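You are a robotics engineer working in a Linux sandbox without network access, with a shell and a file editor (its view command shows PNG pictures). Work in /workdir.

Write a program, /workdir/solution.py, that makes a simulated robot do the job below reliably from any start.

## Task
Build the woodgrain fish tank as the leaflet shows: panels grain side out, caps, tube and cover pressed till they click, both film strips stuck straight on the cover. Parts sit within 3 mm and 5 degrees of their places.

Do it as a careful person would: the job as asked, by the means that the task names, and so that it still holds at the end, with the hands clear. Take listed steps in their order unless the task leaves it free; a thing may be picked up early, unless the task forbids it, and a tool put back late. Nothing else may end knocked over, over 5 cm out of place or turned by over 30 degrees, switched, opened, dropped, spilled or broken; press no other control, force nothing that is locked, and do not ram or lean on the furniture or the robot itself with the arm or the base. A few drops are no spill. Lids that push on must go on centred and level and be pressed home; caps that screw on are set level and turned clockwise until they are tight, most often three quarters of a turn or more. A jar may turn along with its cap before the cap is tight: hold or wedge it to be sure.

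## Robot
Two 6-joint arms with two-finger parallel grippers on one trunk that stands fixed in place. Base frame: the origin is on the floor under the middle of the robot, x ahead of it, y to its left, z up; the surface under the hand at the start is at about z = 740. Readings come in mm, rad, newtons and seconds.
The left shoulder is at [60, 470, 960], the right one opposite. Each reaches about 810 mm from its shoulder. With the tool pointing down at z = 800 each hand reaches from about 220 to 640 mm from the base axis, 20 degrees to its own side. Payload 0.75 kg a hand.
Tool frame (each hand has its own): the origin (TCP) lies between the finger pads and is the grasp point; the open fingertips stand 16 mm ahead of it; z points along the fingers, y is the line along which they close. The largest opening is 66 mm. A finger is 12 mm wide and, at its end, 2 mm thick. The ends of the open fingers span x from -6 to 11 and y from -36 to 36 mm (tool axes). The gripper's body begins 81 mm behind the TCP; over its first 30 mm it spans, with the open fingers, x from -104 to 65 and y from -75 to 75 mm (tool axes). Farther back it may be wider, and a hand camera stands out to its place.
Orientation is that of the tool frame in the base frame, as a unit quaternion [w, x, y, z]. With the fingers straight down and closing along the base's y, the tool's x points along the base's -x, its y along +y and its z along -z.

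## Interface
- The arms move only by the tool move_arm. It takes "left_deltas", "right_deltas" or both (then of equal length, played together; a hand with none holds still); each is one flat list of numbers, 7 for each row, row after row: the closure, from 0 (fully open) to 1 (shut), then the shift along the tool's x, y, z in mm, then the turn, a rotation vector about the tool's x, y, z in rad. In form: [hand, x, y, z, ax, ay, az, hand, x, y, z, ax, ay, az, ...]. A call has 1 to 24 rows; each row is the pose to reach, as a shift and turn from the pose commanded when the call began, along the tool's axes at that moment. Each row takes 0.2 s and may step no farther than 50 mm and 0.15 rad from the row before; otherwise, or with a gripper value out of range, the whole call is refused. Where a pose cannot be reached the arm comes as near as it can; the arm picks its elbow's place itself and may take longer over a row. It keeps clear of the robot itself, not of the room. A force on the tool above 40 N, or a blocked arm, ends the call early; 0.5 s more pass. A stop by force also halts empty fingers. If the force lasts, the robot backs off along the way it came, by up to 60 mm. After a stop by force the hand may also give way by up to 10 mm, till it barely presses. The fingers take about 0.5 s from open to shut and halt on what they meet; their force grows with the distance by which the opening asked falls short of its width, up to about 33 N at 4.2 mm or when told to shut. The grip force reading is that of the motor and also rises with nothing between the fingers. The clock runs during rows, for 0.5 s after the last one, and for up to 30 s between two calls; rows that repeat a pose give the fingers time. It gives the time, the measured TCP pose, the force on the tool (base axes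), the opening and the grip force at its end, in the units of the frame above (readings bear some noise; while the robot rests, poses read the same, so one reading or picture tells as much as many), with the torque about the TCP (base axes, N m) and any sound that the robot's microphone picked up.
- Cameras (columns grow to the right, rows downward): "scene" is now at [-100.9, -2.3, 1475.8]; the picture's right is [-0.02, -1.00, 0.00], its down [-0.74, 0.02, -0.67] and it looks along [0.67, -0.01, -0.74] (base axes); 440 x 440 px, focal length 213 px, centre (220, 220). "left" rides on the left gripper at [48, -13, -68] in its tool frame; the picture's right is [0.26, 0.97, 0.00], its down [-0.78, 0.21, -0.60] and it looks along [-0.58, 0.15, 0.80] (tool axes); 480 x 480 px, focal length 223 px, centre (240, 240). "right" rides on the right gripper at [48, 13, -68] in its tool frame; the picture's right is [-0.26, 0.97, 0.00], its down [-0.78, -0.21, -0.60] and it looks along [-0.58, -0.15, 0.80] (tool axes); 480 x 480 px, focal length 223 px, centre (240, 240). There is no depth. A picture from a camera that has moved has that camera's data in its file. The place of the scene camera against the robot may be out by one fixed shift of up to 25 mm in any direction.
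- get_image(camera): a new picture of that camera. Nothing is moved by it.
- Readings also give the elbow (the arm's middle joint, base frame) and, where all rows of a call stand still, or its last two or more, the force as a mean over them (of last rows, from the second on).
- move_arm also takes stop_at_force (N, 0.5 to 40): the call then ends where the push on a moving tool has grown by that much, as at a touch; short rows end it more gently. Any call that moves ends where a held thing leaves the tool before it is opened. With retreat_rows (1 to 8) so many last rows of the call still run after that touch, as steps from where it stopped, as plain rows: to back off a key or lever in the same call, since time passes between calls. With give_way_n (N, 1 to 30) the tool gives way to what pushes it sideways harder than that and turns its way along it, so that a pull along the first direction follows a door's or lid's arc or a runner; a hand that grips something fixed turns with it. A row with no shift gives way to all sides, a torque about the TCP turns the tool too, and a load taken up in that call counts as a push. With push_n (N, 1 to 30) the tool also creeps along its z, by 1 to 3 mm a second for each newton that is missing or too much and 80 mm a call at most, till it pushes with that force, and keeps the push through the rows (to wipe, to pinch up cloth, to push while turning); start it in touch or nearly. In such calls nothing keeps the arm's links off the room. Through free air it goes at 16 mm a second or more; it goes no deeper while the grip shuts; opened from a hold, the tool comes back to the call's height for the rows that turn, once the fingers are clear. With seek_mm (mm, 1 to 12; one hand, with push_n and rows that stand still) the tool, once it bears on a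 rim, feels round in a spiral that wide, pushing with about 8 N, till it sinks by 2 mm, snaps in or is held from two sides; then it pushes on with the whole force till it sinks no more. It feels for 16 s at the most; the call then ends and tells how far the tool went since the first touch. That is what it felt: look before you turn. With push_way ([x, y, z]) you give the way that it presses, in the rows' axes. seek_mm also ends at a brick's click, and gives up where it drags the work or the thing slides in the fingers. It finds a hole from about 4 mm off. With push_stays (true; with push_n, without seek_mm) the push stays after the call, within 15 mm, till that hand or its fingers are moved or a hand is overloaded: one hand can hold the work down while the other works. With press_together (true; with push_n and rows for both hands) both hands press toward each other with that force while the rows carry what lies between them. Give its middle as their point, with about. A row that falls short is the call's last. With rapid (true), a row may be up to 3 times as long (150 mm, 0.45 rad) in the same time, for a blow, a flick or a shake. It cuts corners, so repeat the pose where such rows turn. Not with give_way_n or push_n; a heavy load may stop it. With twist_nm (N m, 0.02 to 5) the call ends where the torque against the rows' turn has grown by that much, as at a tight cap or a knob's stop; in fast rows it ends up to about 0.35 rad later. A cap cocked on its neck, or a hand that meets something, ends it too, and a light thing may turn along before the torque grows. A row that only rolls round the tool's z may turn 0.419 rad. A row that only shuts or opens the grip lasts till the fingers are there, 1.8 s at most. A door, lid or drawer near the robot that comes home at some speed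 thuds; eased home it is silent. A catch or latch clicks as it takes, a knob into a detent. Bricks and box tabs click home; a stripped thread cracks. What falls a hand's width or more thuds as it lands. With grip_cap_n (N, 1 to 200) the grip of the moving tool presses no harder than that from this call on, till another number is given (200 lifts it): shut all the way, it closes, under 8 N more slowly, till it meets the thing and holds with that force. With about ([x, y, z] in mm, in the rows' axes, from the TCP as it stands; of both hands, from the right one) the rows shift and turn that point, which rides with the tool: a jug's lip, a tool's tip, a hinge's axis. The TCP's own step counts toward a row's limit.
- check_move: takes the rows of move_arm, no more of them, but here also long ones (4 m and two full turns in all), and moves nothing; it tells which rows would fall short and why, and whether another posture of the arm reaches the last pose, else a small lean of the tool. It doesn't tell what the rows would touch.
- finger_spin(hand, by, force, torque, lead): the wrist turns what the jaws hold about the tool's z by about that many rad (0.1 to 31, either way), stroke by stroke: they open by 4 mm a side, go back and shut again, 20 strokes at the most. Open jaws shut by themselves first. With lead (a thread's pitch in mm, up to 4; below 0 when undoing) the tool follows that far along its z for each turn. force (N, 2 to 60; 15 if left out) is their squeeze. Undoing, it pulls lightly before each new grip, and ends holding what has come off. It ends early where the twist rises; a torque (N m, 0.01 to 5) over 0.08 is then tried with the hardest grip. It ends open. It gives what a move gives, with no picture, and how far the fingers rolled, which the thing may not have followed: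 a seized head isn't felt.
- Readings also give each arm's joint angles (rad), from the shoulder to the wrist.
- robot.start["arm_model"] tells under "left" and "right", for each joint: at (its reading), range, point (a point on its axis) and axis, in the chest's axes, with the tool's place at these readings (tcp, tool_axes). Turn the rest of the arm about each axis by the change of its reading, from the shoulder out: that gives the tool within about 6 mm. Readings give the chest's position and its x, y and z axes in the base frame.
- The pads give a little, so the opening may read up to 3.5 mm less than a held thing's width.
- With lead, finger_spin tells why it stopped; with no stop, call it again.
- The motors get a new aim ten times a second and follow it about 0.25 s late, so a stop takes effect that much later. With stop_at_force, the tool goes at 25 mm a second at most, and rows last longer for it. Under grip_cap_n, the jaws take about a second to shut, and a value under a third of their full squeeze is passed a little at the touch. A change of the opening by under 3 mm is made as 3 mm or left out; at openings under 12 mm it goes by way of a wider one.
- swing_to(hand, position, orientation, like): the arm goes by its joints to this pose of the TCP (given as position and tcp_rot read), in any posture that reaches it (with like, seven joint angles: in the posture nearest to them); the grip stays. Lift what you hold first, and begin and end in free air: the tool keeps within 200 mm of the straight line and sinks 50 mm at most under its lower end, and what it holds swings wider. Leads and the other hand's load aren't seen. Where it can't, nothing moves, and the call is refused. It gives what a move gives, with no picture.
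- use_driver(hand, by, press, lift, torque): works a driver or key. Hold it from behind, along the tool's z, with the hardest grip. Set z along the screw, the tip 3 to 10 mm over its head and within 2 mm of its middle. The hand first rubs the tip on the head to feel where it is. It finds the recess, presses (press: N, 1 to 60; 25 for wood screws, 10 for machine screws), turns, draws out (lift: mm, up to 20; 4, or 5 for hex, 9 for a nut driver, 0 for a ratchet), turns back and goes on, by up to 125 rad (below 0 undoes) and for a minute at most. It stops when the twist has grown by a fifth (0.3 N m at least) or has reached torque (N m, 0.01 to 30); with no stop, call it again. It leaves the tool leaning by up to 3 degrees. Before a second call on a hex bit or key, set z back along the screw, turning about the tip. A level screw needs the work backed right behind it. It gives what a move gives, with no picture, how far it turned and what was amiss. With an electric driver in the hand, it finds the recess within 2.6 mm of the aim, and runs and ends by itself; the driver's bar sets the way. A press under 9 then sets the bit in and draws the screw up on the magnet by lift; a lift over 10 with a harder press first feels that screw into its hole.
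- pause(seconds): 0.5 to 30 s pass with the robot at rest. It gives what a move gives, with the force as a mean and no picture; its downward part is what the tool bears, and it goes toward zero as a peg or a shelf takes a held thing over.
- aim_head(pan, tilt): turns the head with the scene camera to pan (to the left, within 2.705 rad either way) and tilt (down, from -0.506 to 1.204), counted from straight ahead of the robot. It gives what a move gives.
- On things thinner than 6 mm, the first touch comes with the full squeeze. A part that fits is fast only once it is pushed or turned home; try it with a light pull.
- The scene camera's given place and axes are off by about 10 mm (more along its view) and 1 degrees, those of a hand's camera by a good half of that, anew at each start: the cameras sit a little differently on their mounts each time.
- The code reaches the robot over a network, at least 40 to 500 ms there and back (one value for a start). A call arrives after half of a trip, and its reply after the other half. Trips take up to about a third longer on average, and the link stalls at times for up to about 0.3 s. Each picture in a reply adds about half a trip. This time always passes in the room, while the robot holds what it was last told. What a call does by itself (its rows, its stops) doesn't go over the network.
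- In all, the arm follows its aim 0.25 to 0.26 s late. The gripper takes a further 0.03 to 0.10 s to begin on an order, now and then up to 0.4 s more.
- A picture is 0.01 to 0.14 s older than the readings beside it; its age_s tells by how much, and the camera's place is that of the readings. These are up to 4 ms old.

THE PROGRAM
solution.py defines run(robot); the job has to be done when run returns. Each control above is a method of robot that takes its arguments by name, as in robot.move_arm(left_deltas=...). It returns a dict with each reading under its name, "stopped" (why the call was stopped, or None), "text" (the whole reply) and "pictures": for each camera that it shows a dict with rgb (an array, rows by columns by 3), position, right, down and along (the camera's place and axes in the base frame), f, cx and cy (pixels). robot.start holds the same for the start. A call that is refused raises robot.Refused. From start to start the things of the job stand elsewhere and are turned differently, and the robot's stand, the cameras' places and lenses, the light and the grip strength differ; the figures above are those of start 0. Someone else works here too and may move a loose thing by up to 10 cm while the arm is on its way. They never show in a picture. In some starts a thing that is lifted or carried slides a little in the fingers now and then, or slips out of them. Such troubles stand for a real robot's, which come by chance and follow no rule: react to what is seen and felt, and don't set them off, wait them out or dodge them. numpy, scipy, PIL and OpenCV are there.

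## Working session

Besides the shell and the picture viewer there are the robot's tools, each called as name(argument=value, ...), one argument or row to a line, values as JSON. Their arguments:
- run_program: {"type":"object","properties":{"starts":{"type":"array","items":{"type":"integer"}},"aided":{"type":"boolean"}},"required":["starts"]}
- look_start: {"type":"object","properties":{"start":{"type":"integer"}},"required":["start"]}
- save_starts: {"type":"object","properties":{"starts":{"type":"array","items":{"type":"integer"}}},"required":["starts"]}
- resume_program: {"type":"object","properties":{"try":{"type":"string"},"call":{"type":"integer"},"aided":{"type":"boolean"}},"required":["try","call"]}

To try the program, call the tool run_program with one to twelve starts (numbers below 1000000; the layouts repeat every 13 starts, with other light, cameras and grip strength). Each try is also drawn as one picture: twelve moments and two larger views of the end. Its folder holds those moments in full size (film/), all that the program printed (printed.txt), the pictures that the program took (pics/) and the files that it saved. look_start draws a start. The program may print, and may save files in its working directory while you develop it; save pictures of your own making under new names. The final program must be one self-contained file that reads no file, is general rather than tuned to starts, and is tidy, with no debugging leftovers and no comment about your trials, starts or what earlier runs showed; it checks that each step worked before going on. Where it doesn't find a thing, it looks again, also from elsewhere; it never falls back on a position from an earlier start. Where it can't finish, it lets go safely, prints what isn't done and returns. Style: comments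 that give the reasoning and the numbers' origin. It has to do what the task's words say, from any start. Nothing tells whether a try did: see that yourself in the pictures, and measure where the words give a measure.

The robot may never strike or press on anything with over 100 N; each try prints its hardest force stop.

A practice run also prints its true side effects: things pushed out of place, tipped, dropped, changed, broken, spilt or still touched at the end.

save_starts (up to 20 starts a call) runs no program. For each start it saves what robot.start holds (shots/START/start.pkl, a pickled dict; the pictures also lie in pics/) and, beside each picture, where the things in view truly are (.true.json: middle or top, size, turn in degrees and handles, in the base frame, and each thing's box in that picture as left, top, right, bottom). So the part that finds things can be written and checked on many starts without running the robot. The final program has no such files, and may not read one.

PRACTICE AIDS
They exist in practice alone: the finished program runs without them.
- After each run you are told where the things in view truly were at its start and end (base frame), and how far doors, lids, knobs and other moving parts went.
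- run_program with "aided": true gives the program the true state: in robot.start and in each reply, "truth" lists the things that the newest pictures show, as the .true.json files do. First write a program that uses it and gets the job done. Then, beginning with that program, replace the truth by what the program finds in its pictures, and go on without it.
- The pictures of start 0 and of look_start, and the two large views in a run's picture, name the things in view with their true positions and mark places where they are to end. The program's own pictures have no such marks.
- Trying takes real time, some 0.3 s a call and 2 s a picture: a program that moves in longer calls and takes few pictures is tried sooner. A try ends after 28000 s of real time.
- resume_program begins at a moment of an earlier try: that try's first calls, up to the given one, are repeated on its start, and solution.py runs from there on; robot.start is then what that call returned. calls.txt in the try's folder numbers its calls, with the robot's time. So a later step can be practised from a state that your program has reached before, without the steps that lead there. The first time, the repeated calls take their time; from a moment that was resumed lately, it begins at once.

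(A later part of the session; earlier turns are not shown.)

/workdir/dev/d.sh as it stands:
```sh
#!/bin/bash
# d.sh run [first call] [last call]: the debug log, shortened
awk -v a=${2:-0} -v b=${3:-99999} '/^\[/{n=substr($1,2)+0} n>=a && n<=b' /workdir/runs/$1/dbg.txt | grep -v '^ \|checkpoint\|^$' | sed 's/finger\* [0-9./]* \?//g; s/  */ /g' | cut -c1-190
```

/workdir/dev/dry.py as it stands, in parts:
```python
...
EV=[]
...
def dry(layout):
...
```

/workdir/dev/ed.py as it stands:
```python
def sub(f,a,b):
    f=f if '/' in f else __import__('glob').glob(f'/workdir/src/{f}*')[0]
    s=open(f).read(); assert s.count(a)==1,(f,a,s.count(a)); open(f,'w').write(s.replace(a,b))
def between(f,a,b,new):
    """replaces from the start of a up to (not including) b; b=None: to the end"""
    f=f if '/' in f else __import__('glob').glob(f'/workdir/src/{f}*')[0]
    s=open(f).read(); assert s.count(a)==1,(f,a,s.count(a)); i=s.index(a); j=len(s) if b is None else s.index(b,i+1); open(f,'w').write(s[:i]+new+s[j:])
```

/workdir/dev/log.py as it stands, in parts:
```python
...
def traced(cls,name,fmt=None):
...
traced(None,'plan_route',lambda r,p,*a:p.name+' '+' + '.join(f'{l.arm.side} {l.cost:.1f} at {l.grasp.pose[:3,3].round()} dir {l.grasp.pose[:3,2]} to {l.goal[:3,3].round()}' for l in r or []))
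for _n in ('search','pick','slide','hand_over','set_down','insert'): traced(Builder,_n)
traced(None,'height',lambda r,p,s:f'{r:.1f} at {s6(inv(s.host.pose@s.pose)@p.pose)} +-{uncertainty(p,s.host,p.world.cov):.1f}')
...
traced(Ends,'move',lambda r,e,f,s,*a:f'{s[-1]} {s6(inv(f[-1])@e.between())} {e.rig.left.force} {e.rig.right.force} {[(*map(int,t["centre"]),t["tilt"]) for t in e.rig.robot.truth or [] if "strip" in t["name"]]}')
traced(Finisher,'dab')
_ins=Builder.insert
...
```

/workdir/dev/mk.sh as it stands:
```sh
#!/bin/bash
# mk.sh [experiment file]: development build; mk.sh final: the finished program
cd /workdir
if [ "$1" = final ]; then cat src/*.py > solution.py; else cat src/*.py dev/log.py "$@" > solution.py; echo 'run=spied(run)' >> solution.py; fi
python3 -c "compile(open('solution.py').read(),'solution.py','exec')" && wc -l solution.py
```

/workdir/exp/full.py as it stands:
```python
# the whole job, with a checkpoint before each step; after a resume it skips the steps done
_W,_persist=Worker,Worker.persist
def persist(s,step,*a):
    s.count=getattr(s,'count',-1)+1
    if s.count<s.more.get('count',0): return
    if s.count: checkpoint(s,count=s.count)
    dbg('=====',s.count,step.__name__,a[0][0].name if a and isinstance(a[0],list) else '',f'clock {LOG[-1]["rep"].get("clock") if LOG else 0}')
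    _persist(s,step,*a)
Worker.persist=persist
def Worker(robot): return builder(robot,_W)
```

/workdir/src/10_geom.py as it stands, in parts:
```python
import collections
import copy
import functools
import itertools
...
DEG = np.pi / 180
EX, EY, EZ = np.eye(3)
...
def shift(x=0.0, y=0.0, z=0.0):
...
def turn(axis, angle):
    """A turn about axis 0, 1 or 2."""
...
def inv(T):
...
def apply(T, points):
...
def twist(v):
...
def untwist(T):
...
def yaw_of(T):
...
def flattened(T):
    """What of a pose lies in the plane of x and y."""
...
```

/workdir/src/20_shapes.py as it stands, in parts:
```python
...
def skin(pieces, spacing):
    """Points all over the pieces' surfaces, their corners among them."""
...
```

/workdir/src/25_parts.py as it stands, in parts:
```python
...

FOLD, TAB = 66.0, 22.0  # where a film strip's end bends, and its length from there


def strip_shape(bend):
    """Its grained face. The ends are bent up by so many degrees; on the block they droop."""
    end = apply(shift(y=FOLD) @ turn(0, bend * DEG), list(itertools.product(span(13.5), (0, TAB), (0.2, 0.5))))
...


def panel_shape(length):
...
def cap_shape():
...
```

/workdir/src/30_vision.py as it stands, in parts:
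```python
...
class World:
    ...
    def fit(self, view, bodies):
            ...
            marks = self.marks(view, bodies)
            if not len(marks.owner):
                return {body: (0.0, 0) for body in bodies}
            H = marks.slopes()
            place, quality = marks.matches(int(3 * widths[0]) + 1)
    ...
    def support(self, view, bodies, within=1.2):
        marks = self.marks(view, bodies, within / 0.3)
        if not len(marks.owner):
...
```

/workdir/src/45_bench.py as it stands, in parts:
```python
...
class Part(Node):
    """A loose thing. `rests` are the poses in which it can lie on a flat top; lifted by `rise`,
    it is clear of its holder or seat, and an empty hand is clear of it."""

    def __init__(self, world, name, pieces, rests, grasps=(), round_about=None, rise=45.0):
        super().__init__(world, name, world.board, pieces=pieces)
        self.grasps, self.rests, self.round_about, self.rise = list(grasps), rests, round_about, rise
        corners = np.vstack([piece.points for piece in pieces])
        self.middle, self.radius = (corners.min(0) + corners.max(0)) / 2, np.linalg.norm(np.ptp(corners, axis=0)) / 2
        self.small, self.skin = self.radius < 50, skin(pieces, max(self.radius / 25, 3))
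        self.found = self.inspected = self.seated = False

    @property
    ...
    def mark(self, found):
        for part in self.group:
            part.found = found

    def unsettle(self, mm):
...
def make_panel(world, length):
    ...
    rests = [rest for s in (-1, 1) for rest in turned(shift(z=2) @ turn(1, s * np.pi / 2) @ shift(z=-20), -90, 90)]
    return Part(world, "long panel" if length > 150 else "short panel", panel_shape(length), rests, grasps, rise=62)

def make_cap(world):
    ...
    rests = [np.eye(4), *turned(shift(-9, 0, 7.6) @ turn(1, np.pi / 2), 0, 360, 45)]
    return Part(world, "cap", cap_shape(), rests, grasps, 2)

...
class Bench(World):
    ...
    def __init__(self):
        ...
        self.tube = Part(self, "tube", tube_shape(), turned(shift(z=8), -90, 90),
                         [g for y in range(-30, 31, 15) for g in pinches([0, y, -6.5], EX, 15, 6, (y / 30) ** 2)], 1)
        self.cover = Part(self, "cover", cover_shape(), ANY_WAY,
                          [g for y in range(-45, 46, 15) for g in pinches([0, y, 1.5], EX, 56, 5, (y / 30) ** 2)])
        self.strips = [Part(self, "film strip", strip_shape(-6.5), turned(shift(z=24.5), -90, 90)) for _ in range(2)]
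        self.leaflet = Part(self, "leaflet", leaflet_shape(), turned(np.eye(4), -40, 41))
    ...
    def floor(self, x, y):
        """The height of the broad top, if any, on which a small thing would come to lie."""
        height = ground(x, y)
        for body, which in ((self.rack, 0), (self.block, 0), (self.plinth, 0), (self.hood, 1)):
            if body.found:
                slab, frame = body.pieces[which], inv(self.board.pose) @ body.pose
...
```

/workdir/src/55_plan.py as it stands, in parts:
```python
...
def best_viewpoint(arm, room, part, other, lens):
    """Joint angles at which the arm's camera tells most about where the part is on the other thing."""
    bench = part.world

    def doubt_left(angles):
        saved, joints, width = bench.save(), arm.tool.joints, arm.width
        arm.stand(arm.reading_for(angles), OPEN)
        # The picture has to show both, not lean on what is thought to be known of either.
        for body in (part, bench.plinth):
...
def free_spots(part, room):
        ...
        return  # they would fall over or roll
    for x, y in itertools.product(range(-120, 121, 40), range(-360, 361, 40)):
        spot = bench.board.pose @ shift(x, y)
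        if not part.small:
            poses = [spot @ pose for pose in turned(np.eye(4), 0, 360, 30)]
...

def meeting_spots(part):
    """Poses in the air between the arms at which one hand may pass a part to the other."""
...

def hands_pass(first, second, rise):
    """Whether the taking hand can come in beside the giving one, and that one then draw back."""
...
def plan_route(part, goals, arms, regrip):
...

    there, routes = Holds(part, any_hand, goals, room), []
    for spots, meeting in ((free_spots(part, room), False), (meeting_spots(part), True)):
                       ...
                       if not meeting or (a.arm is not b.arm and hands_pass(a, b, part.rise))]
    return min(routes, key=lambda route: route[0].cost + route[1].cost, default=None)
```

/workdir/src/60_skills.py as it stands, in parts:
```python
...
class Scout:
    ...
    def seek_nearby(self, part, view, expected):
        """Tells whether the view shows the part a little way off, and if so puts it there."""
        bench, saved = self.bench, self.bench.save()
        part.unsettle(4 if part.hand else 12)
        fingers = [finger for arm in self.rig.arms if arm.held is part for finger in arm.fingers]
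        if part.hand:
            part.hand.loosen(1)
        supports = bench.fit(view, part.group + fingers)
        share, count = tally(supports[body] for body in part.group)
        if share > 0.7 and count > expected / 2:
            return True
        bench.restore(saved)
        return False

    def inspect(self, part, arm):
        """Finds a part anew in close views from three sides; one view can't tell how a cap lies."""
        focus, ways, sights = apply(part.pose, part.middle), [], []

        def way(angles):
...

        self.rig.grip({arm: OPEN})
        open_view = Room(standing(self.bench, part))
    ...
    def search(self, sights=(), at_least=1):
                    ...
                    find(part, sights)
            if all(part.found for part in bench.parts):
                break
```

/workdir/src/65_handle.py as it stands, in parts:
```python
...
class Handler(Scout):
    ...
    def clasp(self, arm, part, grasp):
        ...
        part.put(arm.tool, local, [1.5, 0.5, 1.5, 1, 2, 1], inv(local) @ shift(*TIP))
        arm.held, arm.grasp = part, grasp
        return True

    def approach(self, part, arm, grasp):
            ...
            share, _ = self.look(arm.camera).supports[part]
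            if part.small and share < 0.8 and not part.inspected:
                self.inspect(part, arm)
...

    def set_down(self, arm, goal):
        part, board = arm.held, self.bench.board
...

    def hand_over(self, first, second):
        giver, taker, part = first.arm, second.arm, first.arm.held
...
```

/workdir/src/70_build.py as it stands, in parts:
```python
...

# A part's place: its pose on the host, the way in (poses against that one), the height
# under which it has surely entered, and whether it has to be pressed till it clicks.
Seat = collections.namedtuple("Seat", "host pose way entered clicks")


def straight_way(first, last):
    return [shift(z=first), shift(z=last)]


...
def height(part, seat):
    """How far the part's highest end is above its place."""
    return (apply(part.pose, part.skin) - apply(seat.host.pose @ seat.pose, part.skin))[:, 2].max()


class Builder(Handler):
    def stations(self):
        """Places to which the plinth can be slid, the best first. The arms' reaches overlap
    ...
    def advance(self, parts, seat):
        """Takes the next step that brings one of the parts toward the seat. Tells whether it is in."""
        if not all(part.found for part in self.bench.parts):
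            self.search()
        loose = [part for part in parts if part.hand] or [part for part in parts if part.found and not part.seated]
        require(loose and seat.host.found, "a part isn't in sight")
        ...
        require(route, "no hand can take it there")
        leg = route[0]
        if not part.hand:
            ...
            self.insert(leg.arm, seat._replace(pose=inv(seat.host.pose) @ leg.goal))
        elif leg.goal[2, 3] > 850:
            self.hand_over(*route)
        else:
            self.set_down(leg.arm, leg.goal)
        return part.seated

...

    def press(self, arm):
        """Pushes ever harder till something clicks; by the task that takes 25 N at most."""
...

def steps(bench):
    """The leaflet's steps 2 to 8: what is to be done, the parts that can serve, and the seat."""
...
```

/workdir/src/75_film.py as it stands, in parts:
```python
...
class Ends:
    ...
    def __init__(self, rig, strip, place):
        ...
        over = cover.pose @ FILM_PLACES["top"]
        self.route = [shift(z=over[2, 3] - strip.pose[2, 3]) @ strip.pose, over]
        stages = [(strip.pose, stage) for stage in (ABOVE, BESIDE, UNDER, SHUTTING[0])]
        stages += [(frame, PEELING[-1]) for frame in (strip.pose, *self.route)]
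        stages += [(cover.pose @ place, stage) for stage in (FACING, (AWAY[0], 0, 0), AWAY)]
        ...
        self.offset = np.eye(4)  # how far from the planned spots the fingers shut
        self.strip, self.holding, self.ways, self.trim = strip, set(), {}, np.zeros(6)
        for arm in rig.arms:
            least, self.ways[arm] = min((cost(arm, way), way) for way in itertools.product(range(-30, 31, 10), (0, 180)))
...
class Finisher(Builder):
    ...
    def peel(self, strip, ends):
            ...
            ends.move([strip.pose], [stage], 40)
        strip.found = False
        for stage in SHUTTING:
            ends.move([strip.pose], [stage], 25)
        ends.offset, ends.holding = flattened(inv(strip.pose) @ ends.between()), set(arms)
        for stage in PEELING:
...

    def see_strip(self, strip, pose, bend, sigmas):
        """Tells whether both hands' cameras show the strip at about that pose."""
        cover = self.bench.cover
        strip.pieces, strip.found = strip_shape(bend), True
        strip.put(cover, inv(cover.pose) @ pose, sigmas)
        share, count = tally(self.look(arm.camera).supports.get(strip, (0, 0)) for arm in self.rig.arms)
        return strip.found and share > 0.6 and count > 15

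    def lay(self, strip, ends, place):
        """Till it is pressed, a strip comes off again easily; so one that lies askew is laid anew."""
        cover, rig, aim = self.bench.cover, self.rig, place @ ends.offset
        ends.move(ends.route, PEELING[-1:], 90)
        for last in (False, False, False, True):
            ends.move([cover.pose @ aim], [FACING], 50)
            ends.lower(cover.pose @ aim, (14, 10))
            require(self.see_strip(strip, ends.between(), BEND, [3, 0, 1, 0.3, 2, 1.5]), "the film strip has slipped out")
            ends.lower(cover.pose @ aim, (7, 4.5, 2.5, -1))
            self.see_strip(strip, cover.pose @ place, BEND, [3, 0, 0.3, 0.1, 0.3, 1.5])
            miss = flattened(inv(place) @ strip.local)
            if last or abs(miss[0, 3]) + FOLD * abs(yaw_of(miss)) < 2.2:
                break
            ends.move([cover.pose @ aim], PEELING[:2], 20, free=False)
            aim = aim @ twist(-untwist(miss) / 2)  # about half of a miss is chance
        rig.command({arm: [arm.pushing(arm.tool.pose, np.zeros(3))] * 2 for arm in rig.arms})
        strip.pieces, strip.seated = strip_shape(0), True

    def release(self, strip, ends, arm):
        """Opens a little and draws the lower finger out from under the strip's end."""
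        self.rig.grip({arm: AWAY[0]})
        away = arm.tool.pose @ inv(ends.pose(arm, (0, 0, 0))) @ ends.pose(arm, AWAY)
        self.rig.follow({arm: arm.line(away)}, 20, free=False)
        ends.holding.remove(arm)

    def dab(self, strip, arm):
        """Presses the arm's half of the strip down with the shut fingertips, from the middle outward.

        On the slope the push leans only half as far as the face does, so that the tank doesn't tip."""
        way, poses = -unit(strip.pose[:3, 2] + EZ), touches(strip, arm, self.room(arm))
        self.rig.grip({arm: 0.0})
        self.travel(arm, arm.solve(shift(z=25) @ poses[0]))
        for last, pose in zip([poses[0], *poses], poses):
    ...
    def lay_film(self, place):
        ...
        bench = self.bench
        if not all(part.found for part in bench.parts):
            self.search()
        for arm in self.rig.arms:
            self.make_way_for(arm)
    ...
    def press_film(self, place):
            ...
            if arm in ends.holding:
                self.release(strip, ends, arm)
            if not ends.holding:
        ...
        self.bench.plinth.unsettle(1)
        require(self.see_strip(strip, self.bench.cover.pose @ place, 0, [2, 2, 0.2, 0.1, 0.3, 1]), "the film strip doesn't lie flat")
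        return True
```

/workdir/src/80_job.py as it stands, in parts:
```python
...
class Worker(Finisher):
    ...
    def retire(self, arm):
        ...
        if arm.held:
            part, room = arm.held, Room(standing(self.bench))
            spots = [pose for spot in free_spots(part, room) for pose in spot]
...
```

```bash
cd /workdir; cat > /tmp/e1.py <<'E'
exec(open('/workdir/dev/ed.py').read())
# ---- vision: supports of unseen bodies are (0, 0)
sub('30','''            if not len(marks.owner):
                return {body: (0.0, 0) for body in bodies}
            H = marks.slopes()''','''            if not len(marks.owner):
                break
            H = marks.slopes()''')
between('30','        marks = self.marks(view, bodies, within / 0.3)',None,'''        marks, supports = self.marks(view, bodies, within / 0.3), collections.defaultdict(lambda: (0.0, 0))
        if len(marks.owner):
            place, quality = marks.matches(int(within) + 1)
            found = ((np.abs(place) < within) & (quality > 0.3)).any(1)
            counts = np.bincount(marks.owner, marks.sure, len(bodies))
            shares = np.bincount(marks.owner, found & marks.sure, len(bodies)) / np.maximum(counts, 1)
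            supports.update(zip(bodies, zip(shares, counts)))
        return supports


''')
# ---- bench
sub('45','''    it is clear of its holder or seat, and an empty hand is clear of it."""

    def __init__(self, world, name, pieces, rests, grasps=(), round_about=None, rise=45.0):
        super().__init__(world, name, world.board, pieces=pieces)
        self.grasps, self.rests, self.round_about, self.rise = list(grasps), rests, round_about, rise
''','''    it is clear of its holder or seat, and an empty hand is clear of it. `presses` are the ways
    to bear on its top. One that doesn't stand would fall over or roll if it were set down."""

    def __init__(self, world, name, pieces, rests, grasps=(), presses=(), rise=45.0, stands=True):
        super().__init__(world, name, world.board, pieces=pieces)
        self.rests, self.grasps, self.presses, self.rise, self.stands = rests, grasps, presses, rise, stands
''')
sub('45','''        self.found = self.inspected = self.seated = False
''','''        self.found = self.sought = self.inspected = self.seated = False
        self.balked = False  # it wouldn't go home, and has to be gripped anew
''')
sub('45','''            part.found = found
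''','''            part.found, part.sought = found, False
''')
sub('45','''    return Part(world, "long panel" if length > 150 else "short panel", panel_shape(length), rests, grasps, rise=62)''',
'''    name = "long panel" if length > 150 else "short panel"
    return Part(world, name, panel_shape(length), rests, grasps, rise=62, stands=False)''')
sub('45','''    return Part(world, "cap", cap_shape(), rests, grasps, 2)''','''    # Fingertips 9 mm apart straddle the dome 6 mm from its centre. Their ends have to be level, or they slip off.
    presses = [Grasp(shift(z=12) @ pose @ shift(z=-6 - TIP_CORNERS[0, 2]), 0, 9, (lean / 20) ** 2)
               for lean in range(-24, 25, 8) for pose in turned(turn(0, np.pi + lean * DEG), 0, 360, 20)]
    return Part(world, "cap", cap_shape(), rests, grasps, presses)''')
sub('45','''EX, 15, 6, (y / 30) ** 2)], 1)''','''EX, 15, 6, (y / 30) ** 2)],
                         pinches([0, 0, 6.5], EX, 0, 4.5), stands=False)''')
sub('45','''EX, 56, 5, (y / 30) ** 2)])''','''EX, 56, 5, (y / 30) ** 2)],
                          [g for pose in turned(np.eye(4), 0, 180, 45) for g in pinches([4, 0, 30], pose[:3, 0], 0, 4.5)])''')
sub('45','''        """The height of the broad top, if any, on which a small thing would come to lie."""
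        height = ground(x, y)
        for body, which in ((self.rack, 0), (self.block, 0), (self.plinth, 0), (self.hood, 1)):
''','''        """The height of the broad top or post, if any, on which a small thing would come to lie."""
        height, plinth_tops = ground(x, y), [(self.plinth, which) for which in (0, 1, 7, 13, 19)]
        for body, which in ((self.rack, 0), (self.block, 0), *plinth_tops, (self.hood, 1)):
''')
# ---- skills
between('60','        bench, saved = self.bench, self.bench.save()\n        part.unsettle(4','    def inspect','''        bench, saved = self.bench, self.bench.save()
        fingers = [finger for arm in self.rig.arms if arm.held is part for finger in arm.fingers]
        for mm in (4,) if part.hand else (2, 12):
            part.unsettle(mm)
            if part.hand:
                part.hand.loosen(1)
            elif not part.stands:
                part.doubt([0, 0, 0, 0, 5, 0])  # a panel may have flopped over in its slot
            supports = bench.fit(view, part.group + fingers)
            share, count = tally(supports[body] for body in part.group)
            if share > 0.7 and count > expected / 2:
                return True
            bench.restore(saved)
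        return False

''')
sub('60','''            if all(part.found for part in bench.parts):
                break
''','''            if all(part.found for part in bench.parts):
                break
        for part in bench.parts:
            part.sought = True

    def take_stock(self, *needed):
        """Searches for what is needed and lost. Anything else that is lost may lie in the way, and is searched for once."""
        if any(not part.found and (part in needed or not part.sought) for part in self.bench.parts):
            self.search()
''')
# ---- planning
sub('55','''    bench = part.world
    if part in bench.panels or part is bench.tube:
        return  # they would fall over or roll
    for x, y in itertools.product(range(-120, 121, 40), range(-360, 361, 40)):
        spot = bench.board.pose @ shift(x, y)
''','''    for x, y in itertools.product(range(-120, 121, 40), range(-360, 361, 40)):
        spot = part.world.board.pose @ shift(x, y, -part.skin[:, 2].min())
''')
between('55','def meeting_spots','def hands_pass','''def meeting_spots():
    """Poses in the air between the arms at which one hand may pass a part to the other."""
    for y, yaw, roll in itertools.product((-80, 80), range(0, 360, 30), (0, -45, 45)):
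        yield [shift(380, y, 950) @ turn(2, yaw * DEG) @ turn(1, roll * DEG)]


''')
between('55','    there, routes = Holds(part, any_hand, goals, room), []','    return min(routes','''    there, routes, tries = Holds(part, any_hand, goals, room), [], 1 if part.stands else 6
    for spot in free_spots(part, room) if part.stands else meeting_spots():
        seconds = list(itertools.islice(legs(Holds(part, any_hand, spot[:1], room), there), tries))
        firsts = itertools.islice(legs(here, Holds(part, first_hand, spot, room)), tries) if seconds else []
        routes += [[a, b] for a in firsts for b in seconds
                   if part.stands or (a.arm is not b.arm and hands_pass(a, b, part.rise))]
''')
# ---- handling
sub('65','        arm.held, arm.grasp = part, grasp\n','        arm.held, arm.grasp, part.balked = part, grasp, False\n')
between('65','    def set_down','    def hand_over','''    def set_down(self, arm, goal, fall=0):
        part, board = arm.held, self.bench.board
        self.make_way_for(arm)
        self.travel(arm, arm.solve(shift(z=part.rise) @ goal @ inv(part.local)))
        self.look(arm.camera)
        self.reach(arm, shift(z=6) @ goal @ inv(part.local))
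        self.rig.follow({arm: arm.line(shift(z=-1.5) @ goal @ inv(part.local))}, 20, free=False)
        self.let_go(arm, board, inv(board.pose) @ shift(z=-fall) @ goal, [3, 3, 0.5, 0.3, 0.3, 3])
        self.look(arm.camera)

    def put_aside(self, arm):
        """Sets a part down wherever there is room. If it has slid up the fingers, so that
        their tips stick out under it, it is let go that much higher."""
        spots = [pose for spot in free_spots(arm.held, Room(standing(self.bench))) for pose in spot]
        for fall in (0, 4, 8, 16) if spots else ():
            route = plan_route(arm.held, shift(z=fall) @ spots, [arm], False)
            if route:
                return self.set_down(arm, route[0].goal, fall)
        raise Trouble(f"no place to set down the {arm.held.name}")

''')
# ---- building
between('70',"# A part's place: its pose",'def straight_way','''# A part's place: its pose on the host, the way in (poses against that one), the height
# under which it counts as entered, and whether it has to be pressed till it clicks.
Seat = collections.namedtuple("Seat", "host pose way entered clicks")

HOME = 4.5  # a part that is home may still look up to so high above its place


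''')
sub('70','''class Builder(Handler):
''','''def distance(part, seat):
    return np.linalg.norm(apply(part.pose, part.middle) - apply(seat.host.pose @ seat.pose, part.middle))


class Builder(Handler):
''')
between('70','        if not all(part.found for part in self.bench.parts):','        leg = route[0]','''        self.take_stock(seat.host, *parts)
        loose = [part for part in parts if part.found and not part.seated]
        require(loose and seat.host.found, "a part isn't in sight")
        # A part that is in a hand or on the seat goes before its likes.
        loose = [part for part in loose if part.hand] or [part for part in loose if distance(part, seat) < 14] or loose
        if seat.clicks and distance(loose[0], seat) < 6 and not loose[0].hand and not loose[0].balked:
            return self.press_home(loose[0], seat)
        part, route = self.best_route(loose, seat)
        if not route:
            self.place_plinth(lambda: any(self.within_reach(part, seat) for part in loose))
            part, route = self.best_route(loose, seat)
        for arm in self.rig.arms:
            if arm.held and (not route or (arm.held.balked and arm.held.stands)):
                return self.put_aside(arm)
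        require(route, "no hand can take it there")
''')
between('70','    def press(self, arm):','def steps(bench)','''    def ease(self, arm):
        """Takes the push off, but for a trace that keeps the arm from springing back up."""
        self.push(arm, 0.15)

    def press(self, arm, most):
        """Pushes ever harder till something clicks or the fingers slip."""
        clicks, start = self.rig.clicks, apply(arm.tool.pose, TIP)
        for force in range(8, most + 1, 4):
            self.push(arm, force)
            if self.rig.clicks > clicks or np.linalg.norm(apply(arm.tool.pose, TIP) - start) > most / 8:
                break

    def press_home(self, part, seat):
        """Presses on top of a part that sits in its seat. By the task it clicks at 25 N
        at the latest; the joints' friction may take 10 N more."""
        hands = [(arm, grasp) for arm in self.rig.arms for grasp in part.presses]
        holds, clicks = Holds(part, hands, [part.pose], Room(standing(self.bench, part))), self.rig.clicks
        for leg in itertools.islice(legs(holds, holds), 1):
            shifts = self.approach(part, leg.arm, leg.grasp._replace(pose=shift(z=2) @ leg.grasp.pose))
            self.rig.follow({leg.arm: leg.arm.line(shift(z=-1) @ part.pose @ leg.grasp.pose)}, 15, free=False)
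            self.push(leg.arm, 3)
            if self.rig.clicks == clicks:
                self.press(leg.arm, 36)
            self.ease(leg.arm)
            self.withdraw(leg.arm, shifts)
            self.bench.plinth.unsettle(1.5)
            if self.rig.clicks > clicks:
                part.seated = True
                part.put(seat.host, seat.pose, SEATED)
            self.look(leg.arm.camera)
        part.balked = not part.seated
        require(part.seated, f"the {part.name} won't click")
        return True

    def rub(self, arm, seat, at_least):
        """Circles ever wider round the aim under a light push, till a part that stands on its seat's rim drops
        in. The soft arm takes up most of these circles; the part goes round by a millimetre or two."""
        angles = np.linspace(0, 2.5 * np.pi, 13)
        aim, clicks = seat.host.pose @ seat.pose @ inv(arm.held.local), self.rig.clicks
        for count in range(1, 6):
            self.push(arm, 4, aim, 1.2 * count * np.c_[np.cos(angles), np.sin(angles)])
            self.push(arm, 6)
            if self.rig.clicks > clicks or (count >= at_least and height(arm.held, seat) < seat.entered):
                break

    def insert(self, arm, seat):
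        part, rig, clicks = arm.held, self.rig, self.rig.clicks
        shallow = seat.entered < HOME  # too much so to see whether the part has entered

        def tool(offset):
            return seat.host.pose @ seat.pose @ offset @ inv(part.local)

        def clicked():
            return seat.clicks and rig.clicks > clicks

        def lower_than(limit):
            part.unsettle(1)
            self.bench.plinth.unsettle(1.5)
            self.look(camera)
            return height(part, seat) < limit or clicked()

        self.make_way_for(arm)
        self.travel(arm, arm.solve(tool(shift(z=part.rise))))
        self.look(arm.camera)
        camera = self.watch(arm, part, seat.host, seat.host.pose @ seat.pose)
        self.look(camera)
        # Where it catches, it is tried again about a millimetre off the aim.
        for attempt, mm in enumerate((0, 0.3, 0.8)):
            self.reach(arm, tool(seat.way[0]), 40, tries=1)
            self.look(arm.camera)
            self.look(camera)
            require(seat.host.found, "the work has been moved")
            require(arm.feels(arm.grasp), f"the {part.name} has slipped out")
            part.balked = not Room(standing(self.bench), 0).admits_arm(arm, arm.solve(tool(shift(z=2))), arm.width)
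            require(not part.balked, f"the {part.name} has turned in the fingers")
            aside = shift(*self.bench.random.normal(0, mm, 2))
            rig.follow({arm: arm.line(*(tool(aside @ pose) for pose in seat.way[1:]))}, 15, free=False)
            if not lower_than(seat.entered) or (shallow and not clicked()):
                if not part.stands:
                    continue  # rubbed, a panel or the tube would only swing round between the pads
                self.rub(arm, seat, shallow * (3 + attempt))
                if not lower_than(max(seat.entered, HOME)):
                    continue
            if seat.way[-1][2, 3] > 5:
                rig.follow({arm: arm.line(tool(shift(z=1)))}, 30, free=False)
            self.push(arm, 3)
            if seat.clicks and not clicked():
                self.press(arm, 20 if part.small else 28)  # as much as the grip bears
            if clicked() or (lower_than(HOME) and not (shallow and seat.clicks and attempt < 2)):
                break
        else:
            part.unsettle(3)
            part.balked = True
            raise Trouble(f"the {part.name} won't go home")
        self.ease(arm)
        self.let_go(arm, seat.host, seat.pose, SEATED)
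        part.seated = clicked() or not seat.clicks
        if not part.seated:
            part.doubt([0, 0, 1.5, 2, 2, 0])
        self.bench.plinth.unsettle(1.5)
        self.look(camera)


''')
sub('70','''above its place


def straight_way''','''above its place
SEATED = [0.8, 0.8, 0.4, 0.3, 0.3, 0.5]  # its play there, in mm and degrees


def straight_way''')
# ---- film
sub('75','''        self.route = [shift(z=over[2, 3] - strip.pose[2, 3]) @ strip.pose, over]
''','''        self.route = [strip.pose, shift(z=over[2, 3] - strip.pose[2, 3]) @ strip.pose, over]
''')
sub('75','for frame in (strip.pose, *self.route)]','for frame in self.route]')
between('75','    def see_strip','    def dab','''    def see_strip(self, strip, pose, bend, sigmas):
        """Fits the strip from about that pose in both hands' cameras. Gives the share of its edges that they show."""
        cover = self.bench.cover
        strip.pieces, strip.found, strip.seated = strip_shape(bend), True, True
        strip.put(cover, inv(cover.pose) @ pose, sigmas)
        return tally(self.look(arm.camera).supports[strip] for arm in self.rig.arms)[0]

    def lay(self, strip, ends, place):
        """Till it is pressed, a strip comes off again easily; so one that lies askew is laid anew."""
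        cover, rig, aim = self.bench.cover, self.rig, place @ ends.offset
        ends.move(ends.route[1:], PEELING[-1:], 90)
        for last in (False, False, False, True):
            ends.move([cover.pose @ aim], [FACING], 50)
            ends.lower(cover.pose @ aim, (14, 10))
            self.see_strip(strip, ends.between(), BEND, [3, 0, 2, 0.5, 3, 1.5])
            ends.lower(cover.pose @ aim, (7, 4.5, 2.5, -1))
            # Only against the black cover does it show well: the table has its colour.
            share = self.see_strip(strip, cover.pose @ place, BEND, [3, 0, 0.3, 0.1, 0.3, 1.5])
            miss = flattened(inv(place) @ strip.local)
            if last or (share > 0.5 and abs(miss[0, 3]) + FOLD * abs(yaw_of(miss)) < 2.2):
                break
            ends.move([cover.pose @ aim], PEELING[:2], 20, free=False)
            if share > 0.5:
                aim = aim @ twist(-untwist(miss) / 2)  # about half of a miss is chance
        require(share > 0.3, "the film strip has slipped out")
        rig.command({arm: [arm.pushing(arm.tool.pose, np.zeros(3))] * 2 for arm in rig.arms})
        strip.pieces, ends.laid = strip_shape(0), True

    def release(self, ends, arm):
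        """Opens a little and draws the lower finger out from under the strip's end."""
        self.rig.grip({arm: AWAY[0]})
        away = arm.tool.pose @ inv(ends.pose(arm, (0, 0, 0))) @ ends.pose(arm, AWAY)
        self.rig.follow({arm: arm.line(away)}, 20, free=False)
        ends.holding.remove(arm)

    def take_back(self, ends):
        """Carries the strip back to where it lay. How it lies there, a search has to tell."""
        strip, board, home = ends.strip, self.bench.board, ends.route[0]
        strip.pieces, strip.found, strip.seated = strip_shape(DROOP), False, False
        strip.put(board, inv(board.pose) @ home, np.zeros(6))
        reached = np.argmin([np.linalg.norm((frame @ shift(z=PEELING[-1][2]) - ends.between())[:3, 3]) for frame in ends.route])
        with contextlib.suppress(Trouble):
            ends.move(ends.route[reached::-1], PEELING[-1:], 60, free=False)
            ends.move([home], PEELING[-2::-1] + SHUTTING[-1:], 25, free=False)

    def recover(self):
        """Hands that are left pinching a strip first let go of it, or they would tear it away."""
        ends = self.ends
        if ends and ends.holding:
            if not ends.laid:
                self.take_back(ends)
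            for arm in list(ends.holding):
                self.release(ends, arm)
        super().recover()

''')
sub('75','''        self.strip, self.holding, self.ways, self.trim = strip, set(), {}, np.zeros(6)
''','''        self.strip, self.holding, self.laid, self.ways, self.trim = strip, set(), False, {}, np.zeros(6)
''')
sub('75','''        if not all(part.found for part in bench.parts):
            self.search()
''','''        self.take_stock(bench.plinth, *bench.strips)
''')
sub('75','self.release(strip, ends, arm)','self.release(ends, arm)')
sub('75','''        require(self.see_strip(strip, self.bench.cover.pose @ place, 0, [2, 2, 0.2, 0.1, 0.3, 1]), "the film strip doesn't lie flat")
''','''        share = self.see_strip(strip, self.bench.cover.pose @ place, 0, [2, 2, 0.2, 0.1, 0.3, 1])
        require(share > 0.4, "the film strip doesn't lie flat")
''')
sub('25','''FOLD, TAB = 66.0, 22.0  # where a film strip's end bends, and its length from there
''','''FOLD, TAB = 66.0, 22.0  # where a film strip's end bends, and its length from there
DROOP = -6.5  # degrees by which the ends are bent where they overhang the block
''')
sub('25','The ends are bent up by so many degrees; on the block they droop.','The ends are bent up by so many degrees.')
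sub('45','strip_shape(-6.5)','strip_shape(DROOP)')
sub('10','import copy\n','import contextlib\nimport copy\n')
# ---- job
sub('80','''        if not all(part.found for part in self.bench.parts):
            self.search()
''','''        self.take_stock(*self.bench.parts)
''')
between('80','            part, room = arm.held, Room','        self.rig.grip({arm: OPEN})','''            self.put_aside(arm)
''')
E
python3 /tmp/e1.py; grep -n round_about src/*.py dev/*.py; dev/mk.sh exp/full.py; cat dev/t_dry.py | head -40
```

```text
2470 solution.py
exec(open('/workdir/dev/dry.py').read())
if len(sys.argv)<3: Handler.watch=lambda s,a,*x: None
for s in map(int,sys.argv[1].split(',')):
    h=dry(s); b=h.bench; t=time.time()
    try:
        h.persist(h.prepare); EV.append(str(b.plinth.pose[:2,3].round()))
        for name,parts,seat in steps(b): h.persist(h.advance,parts,seat)
        for pl in FILM_PLACES.values(): h.persist(h.lay_film,pl); h.persist(h.press_film,pl)
        EV.append('OK')
    except Trouble: pass
    print(s,*[k for k,_ in itertools.groupby(EV)],f'{time.time()-t:.0f}s',flush=True)
```

```bash
cd /workdir; cat > /tmp/e2.py <<'E'
exec(open('/workdir/dev/ed.py').read())
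sub('70','''        elif leg.goal[2, 3] > 850:
            self.hand_over(*route)
        else:
            self.set_down(leg.arm, leg.goal)
''','''        elif part.stands:
            self.set_down(leg.arm, leg.goal)
        else:
            self.hand_over(*route)
''')
sub('75','''        strip.found = False
        for stage in SHUTTING''','''        strip.found, ends.holding = False, set(arms)
        for stage in SHUTTING''')
sub('75','ends.offset, ends.holding = flattened(inv(strip.pose) @ ends.between()), set(arms)','ends.offset = flattened(inv(strip.pose) @ ends.between())')
sub('65','if part.small and share < 0.8 and not part.inspected:','if part.small and grasp.width and share < 0.8 and not part.inspected:')
E
python3 /tmp/e2.py; cat dev/dry.py | head -50; ls runs/027_start46/*.pkl runs/027_start51/*.pkl runs/027_start47/ck* runs/027_start49/ck* | xargs -n1 basename | tr '\n' ' '; cat dev/c.py | head
```

```text
# the real planner with ideal motion and perfect knowledge
exec(open('/workdir/dev/ck.py').read())
import time,types
EV=[]
def follow(s,paths,*a,**k):
    for arm,p in paths.items():
        if not np.isfinite(arm.strain(np.array(p))).all(): EV.append('!limit')
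        arm.stand(arm.reading_for(p[-1]),arm.width); arm.aim=arm.tool.joints
    return True
def command(s,tracks,**k):
    for arm in tracks: arm.stand(arm.tool.joints,max(arm.opening,arm.grasp.width if arm.held else 0))
    return True
Rig.follow,Rig.command=follow,command; Arm.feels=lambda s,g: True
Scout.look=lambda s,c: types.SimpleNamespace(supports=collections.defaultdict(lambda:(1,50)))
def press(s,a): s.rig.clicks+=1
Builder.press=press
def see_strip(s,strip,pose,bend,sig): strip.pieces,strip.found=strip_shape(bend),True; strip.put(s.bench.cover,inv(s.bench.cover.pose)@pose,sig); return True
Finisher.see_strip=see_strip
def tr(n,f):
    g=getattr(Finisher,n)
    def w(*a,**k):
        EV.append(f(*a)); r=g(*a,**k)
        for x in a[0].rig.arms: command(None,[x])
        return r
    setattr(Finisher,n,w)
tr('pick',lambda s,p,a,g:p.name.split()[-1][:3]+a.side[0].upper()); tr('slide',lambda s,p,l:'slide'); tr('hand_over',lambda *a:'>ho'); tr('set_down',lambda *a:'>set'); tr('peel',lambda *a:'film')
def ti(s,*a): Exception.__init__(s,*a); EV.append(f'!{a[0]}')
Trouble.__init__=ti
def dry(layout):
    b,rig,head=staged(layout); r=NoRobot(); r.start=rig.robot.start; h=Worker(r); h.bench,h.rig,h.head=b,rig,head
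    h.lenses={a:View(r.start['pictures'][a.side],a.camera) for a in rig.arms}
    for a in rig.arms:
        b.cov[a.tool.states,a.tool.states]*=0.01; a.aim=PARK
    EV.clear(); return h
Scout.search=lambda s,*a: None
ck109.pkl ck148.pkl ck175.pkl ck204.pkl ck231.pkl ck29.pkl ck340.pkl ck341.pkl ck56.pkl ck82.pkl log.pkl ck116.pkl ck164.pkl ck216.pkl ck247.pkl ck279.pkl ck306.pkl ck337.pkl ck365.pkl ck37.pkl ck518.pkl ck519.pkl ck64.pkl ck90.pkl ck105.pkl ck143.pkl ck169.pkl ck203.pkl ck232.pkl ck262.pkl ck29.pkl ck295.pkl ck320.pkl ck347.pkl ck376.pkl ck426.pkl ck427.pkl ck52.pkl ck78.pkl ck131.pkl ck158.pkl ck202.pkl ck230.pkl ck265.pkl ck29.pkl ck301.pkl ck53.pkl ck591.pkl ck592.pkl log.pkl import sys,pickle
D=pickle.load(open(f'/workdir/runs/{sys.argv[1]}/log.pkl','rb'))
for i in range(int(sys.argv[2]),int(sys.argv[3])+1):
    e=D['log'][i-1]; r=e['rep']
    print(i,e['name'],{k[0]:len(v)//7 for k,v in e['kw'].items() if 'deltas' in k},r.get('clock'),*[f"{s[0]} {r[s+'_position']} w{r[s+'_width']} g{r[s+'_gripper_force']} f{r[s+'_force']}" for s in ('left','right') if s+'_width' in r],[(t['centre'],t['yaw'],t['tilt']) for t in r.get('truth') or [] if len(sys.argv)>4 and sys.argv[4] in t['name']])
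```

```bash
cd /workdir; python3 - <<'E'
exec(open('/workdir/dev/ed.py').read())
sub('dev/dry.py','def press(s,a): s.rig.clicks+=1','def press(s,a,most): s.rig.clicks+=most==36; most==36 and EV.append(f"P{a.side[0]}{np.degrees(np.arccos(-a.tool.pose[2,2])):.0f}")')
sub('dev/dry.py','strip.pieces,strip.found=strip_shape(bend),True;','strip.pieces,strip.found,strip.seated=strip_shape(bend),True,True;')
sub('dev/log.py',"for _n in ('search','pick','slide','hand_over','set_down','insert')","for _n in ('search','pick','slide','hand_over','set_down','insert','press_home','put_aside','inspect')")
sub('dev/log.py',"traced(Finisher,'dab')","traced(Finisher,'dab'); traced(Finisher,'take_back')")
E
(python3 dev/t_dry.py 0,1,2 & python3 dev/t_dry.py 5,7,12; wait) 2>&1 | tail -12
```

```text
0 slide [461.  14.] panL >ho panL capL Pl8 capR Pr8 capR Pl0 capR Pr0 tanL hooR tubR Pl38 covR Pl30 film OK 9s
1 slide [524.  12.] panL >ho panL capL Pl16 capR Pr24 capR Pl0 capR Pr0 tanL hooR tubR Pl60 covR Pl37 film OK 8s
2 slide [462.  28.] panL >ho panL capL Pl8 capR Pr16 capL Pl0 capR Pr0 tanL hooR tubR Pl38 covR Pl30 film OK 9s
5 slide [464.  11.] panL >ho panL capL Pl8 capR Pr8 capR >set capL >set capL Pl0 slide capR Pr0 tanL hooR tubR Pl30 covR Pl23 film OK 111s
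7 slide [461.  29.] panL >ho panL capL Pl8 capR Pr16 capR Pl0 capR Pr0 tanL hooR tubR Pl38 covR Pl30 film OK 11s
12 slide [511.  17.] panL >ho panL >ho panL capL Pl16 capR Pr24 capR Pl0 capR Pr0 tanL hooR tubR Pl53 covR Pl38 film OK 13s
```

```bash
cd /workdir; cat > dev/rs.sh <<'E'
#!/bin/bash
# rs.sh run ck : registers the checkpoint and prints the call to resume at
echo "$1/ck$2.pkl" >> /workdir/dev/resume.txt
awk -v n=$2 '$1+0<=n && $1+0>0 && !/get_image/ {l=$0} END{print l}' /workdir/runs/$1/calls.txt | cut -c1-80
E
chmod +x dev/rs.sh; : > dev/resume.txt; dev/rs.sh 027_start46 175; dev/rs.sh 027_start51 230; grep "=====" runs/027_start46/dbg.txt | cut -c1-40 | sed -n 6,10p
python3 - <<'E'
exec(open('/workdir/dev/ed.py').read())
sub('exp/full.py',"    if s.count<s.more.get('count',0): return","    if not s.more.get('count',0)<=s.count<=globals().get('LAST',99): return")
E
cat > exp/nopress.py <<'E'
LAST=9
_press=Builder.press
Builder.press=lambda s,a,most: most==36 and _press(s,a,most)
E
dev/mk.sh exp/full.py exp/nopress.py
```

```text
174 370.3 s move_arm
229 522.3 s move_arm
[148] ===== 5 advance short panel clock 
[175] ===== 6 advance cap clock None
[204] ===== 7 advance cap clock None
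[231] ===== 8 advance cap clock None
[340] ===== 9 retire  clock 645.7
2473 solution.py
```

resume_program(
  try="027_start46",
  call=174,
  aided=true,
)

```text
start 46: the program ran to its end; ended at 672 s after 174 calls; force stops 0; side effects: none; picture: runs/028_start46/film.png
truly, at the start (base frame, mm): fish tank plinth middle [531.0, 50.0, 777.0], turned -94.0 degrees; long woodgrain panel middle [394.0, 330.0, 777.0], turned -90.0 degrees; long woodgrain panel middle [432.0, 330.0, 777.0], turned -90.0 degrees; short woodgrain panel middle [318.0, 330.0, 777.0], turned -90.0 degrees; short woodgrain panel middle [356.0, 330.0, 777.0], turned -90.0 degrees; small clear tank middle [537.0, 320.0, 809.0], turned -90.0 degrees; small tank hood middle [572.0, -307.0, 764.0], turned -83.0 degrees; small woodgrain film strip middle [310.0, 50.0, 772.0], turned -90.0 degrees; small woodgrain film strip middle [365.0, 50.0, 772.0], turned -90.0 degrees; corner cap middle [276.0, -162.0, 758.0], turned -51.0 degrees; corner cap middle [478.0, -156.0, 758.0], turned 42.0 degrees; corner cap middle [544.0, -163.0, 758.0], turned 115.0 degrees; corner cap middle [501.0, -98.0, 758.0], turned -176.0 degrees; lamp tube middle [335.0, -250.0, 768.0], turned -90.0 degrees; light cover middle [417.0, -250.0, 764.0], turned -90.0 degrees; waxed film block middle [338.0, 50.0, 761.0], turned -90.0 degrees
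truly, at the end (base frame, mm): fish tank plinth middle [457.0, 28.0, 777.0], turned -89.0 degrees; long woodgrain panel middle [523.0, 30.0, 777.0], turned 91.0 degrees; long woodgrain panel middle [390.0, 27.0, 777.0], turned -89.0 degrees; short woodgrain panel middle [460.0, -78.0, 777.0], turned 1.0 degrees; short woodgrain panel middle [455.0, 135.0, 777.0], turned -179.0 degrees; small clear tank middle [537.0, 320.0, 809.0], turned -90.0 degrees; small tank hood middle [572.0, -307.0, 764.0], turned -83.0 degrees; small woodgrain film strip middle [310.0, 50.0, 772.0], turned -90.0 degrees; small woodgrain film strip middle [365.0, 50.0, 772.0], turned -90.0 degrees; corner cap middle [387.0, 134.0, 807.0], turned -168.0 degrees; corner cap middle [392.0, -81.0, 807.0], turned 112.0 degrees; lamp tube middle [335.0, -250.0, 768.0], turned -90.0 degrees; light cover middle [417.0, -250.0, 764.0], turned -90.0 degrees; waxed film block middle [337.0, 50.0, 761.0], turned -90.0 degrees; green project board middle [445.0, 50.0, 744.0], turned -90.0 degrees; wooden tube rest middle [335.0, -250.0, 761.0], turned -90.0 degrees
The fish tank is built.
calls 349 pics 47 real 306 in calls 290
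```

```bash
cd /workdir; dev/d.sh 028_start46 | grep -v "look\|plan_route\|pick\|clasp\|SEATED\|insert" | sed 's/ [0-9]*s$//' | cut -c1-90
```

```text
[175] ===== 6 advance cap clock None
[195] height 7.5 at [-0.7 -0.9 7.5 0.1 0.3 0. ] +-1.1 
[196] push 4 tip [528. 142.3 811.1] force [ 2.5 -3. 3.8]
[197] push 6 tip [528. 142.4 811. ] force [ 4.4 -4. 10.1] 
[197] height 2.1 at [ 2.3 1.7 2. 0.6 -0. -0.4] +-1.1 
[198] height 1.7 at [ 0.3 -0.2 1.7 0.2 -0. -1. ] +-1.3 
[199] push 3 tip [528.3 142.3 811. ] force [ 3.1 -4.3 10.6]
[200] height 1.5 at [-0.1 -0.3 1.5 0.1 0.1 -1. ] +-1.4 
[201] push 0.15 tip [528.3 142.2 811.3] force [-0.7 0.5 3.7] 
[204] press_home cap
[213] push 3 tip [524.3 144.3 821.2] force [ 2.6 -1.9 5.6] 
[214] push 8 tip [524. 144.5 820.9] force [ 4.4 -3.1 10.5] 
[215] push 12 tip [524. 144.5 820.8] force [ 0.2 1.1 12.1] 
[216] push 16 tip [523.7 144.5 820.5] force [ 1.2 -0.6 14.3] 
[217] >> None | heard: snap
[217] push 20 tip [523.2 144.5 819.7] force [ 3.6 -2.8 15.8]
[218] push 0.15 tip [524.3 144.4 820. ] force [ 5.1 -1.7 4. ] 
[220] ===== 7 advance cap clock None
[239] height 4.6 at [ 0.5 -0.2 4.5 0.1 -0. 0.1] +-1.1 
[240] push 3 tip [530.9 -75.1 809.5] force [ 0.4 -0.4 1.1]
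[241] height 1.8 at [ 0.8 -0.6 1.7 -0. -0.1 0.4] +-1.4 
[242] push 0.15 tip [530.4 -75.2 809.1] force [1.9 1.5 2. ]
[245] press_home cap
[253] push 3 tip [526.6 -75.4 821.1] force [2.7 1.4 8.5] 
[254] push 8 tip [526.4 -75.7 821. ] force [ 0.2 -0.1 11. ] 
[255] push 12 tip [526.4 -75.8 820.9] force [ 1.8 1.1 13.4] 
[256] push 16 tip [526.7 -76.4 820.9] force [ 1.6 1.5 17.1] 
[257] >> None | heard: snap
[257] push 20 tip [526.3 -76.6 820.1] force [ 1.5 0.2 15.8] 
[258] push 0.15 tip [526.5 -76.6 820.2] force [3.2 3.7 7.1] 
[260] ===== 8 advance cap clock None
[279] height 6.3 at [ 0.1 0.1 6.3 -0.2 -0.2 0.1] +-1.0 
[280] push 4 tip [389.2 135.1 810. ] force [ 0.1 -0.4 3.7]
[281] push 6 tip [389.1 135.1 809.9] force [3.1 6. 8.3] 
[281] height 1.1 at [-2.6 1.6 1. 0.1 0.6 0.1] +-1.0 
[282] height 1.8 at [ 0.2 0.4 1.7 0.2 0.7 -0.5] +-1.2 
[283] push 3 tip [389.1 135.1 809.7] force [1.6 2.6 6.4]
[284] height 1.7 at [ 1. 0.3 1.6 -0.1 0. -0.5] +-1.3 
[285] push 0.15 tip [389.2 135.1 809.9] force [-1.1 -1.1 2. ] 
[288] press_home cap
[297] push 3 tip [389.8 134.3 822.1] force [-2.1 1.4 9.1] 
[298] push 8 tip [389.8 134.3 822. ] force [ 0.4 -0.4 12.4] 
[299] push 12 tip [389.7 134.2 822. ] force [-0.3 -1. 15.4] 
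[300] push 16 tip [389.3 134.4 822. ] force [-1. 1.8 17.7] 
[301] >> None | heard: snap
[301] push 20 tip [389.7 134.4 820.9] force [ 3.1 -3.5 22.3] 
[302] push 0.15 tip [389.6 134.4 821.5] force [-0.9 1.3 2.2] 
[304] ===== 9 advance cap clock None
[325] height 7.2 at [-0.2 0.1 7.2 0. 0.2 -0. ] +-1.2 
[326] push 4 tip [394.6 -81.3 811.2] force [ 0.4 -0.2 1.1]
[327] push 6 tip [394.5 -81.4 810.8] force [3.5 3.9 7.6]
[327] height 2.4 at [ 1.3 -1.9 2.3 -0.4 -0.1 0.1] +-1.2 
[328] height 1.8 at [ 0.6 -0.9 1.8 -0.5 -0.1 0.3] +-1.5 
[329] push 3 tip [394.6 -81.3 810.6] force [2.1 2.2 8.7]
[330] height 1.0 at [ 0.4 -0.7 0.9 -0.8 -0. 0.4] +-1.4 
[331] push 0.15 tip [394.4 -81. 810.8] force [ 1. -0.9 4. ]
[334] press_home cap
[343] push 3 tip [395.4 -80.8 822.9] force [-0.7 -1. 3.8]
[344] push 8 tip [395.4 -80.9 822.2] force [ 1.3 2.3 10.3]
[345] push 12 tip [395.3 -81. 822.1] force [-1.5 0. 10.8]
[346] >> None | heard: snap
[346] push 16 tip [395.3 -81. 821.3] force [-0.6 -0.2 16.5]
[347] push 0.15 tip [395.3 -80.9 821.4] force [-0.8 -0.4 4.6]
```

```bash
cd /workdir; sed -i 's/self.press(arm, 20 if part.small else 28)/self.press(arm, 16 if part.small else 28)/' src/70_build.py; dev/mk.sh exp/full.py; tar czf bak/07.tgz src dev exp
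```

```text
2470 solution.py
```

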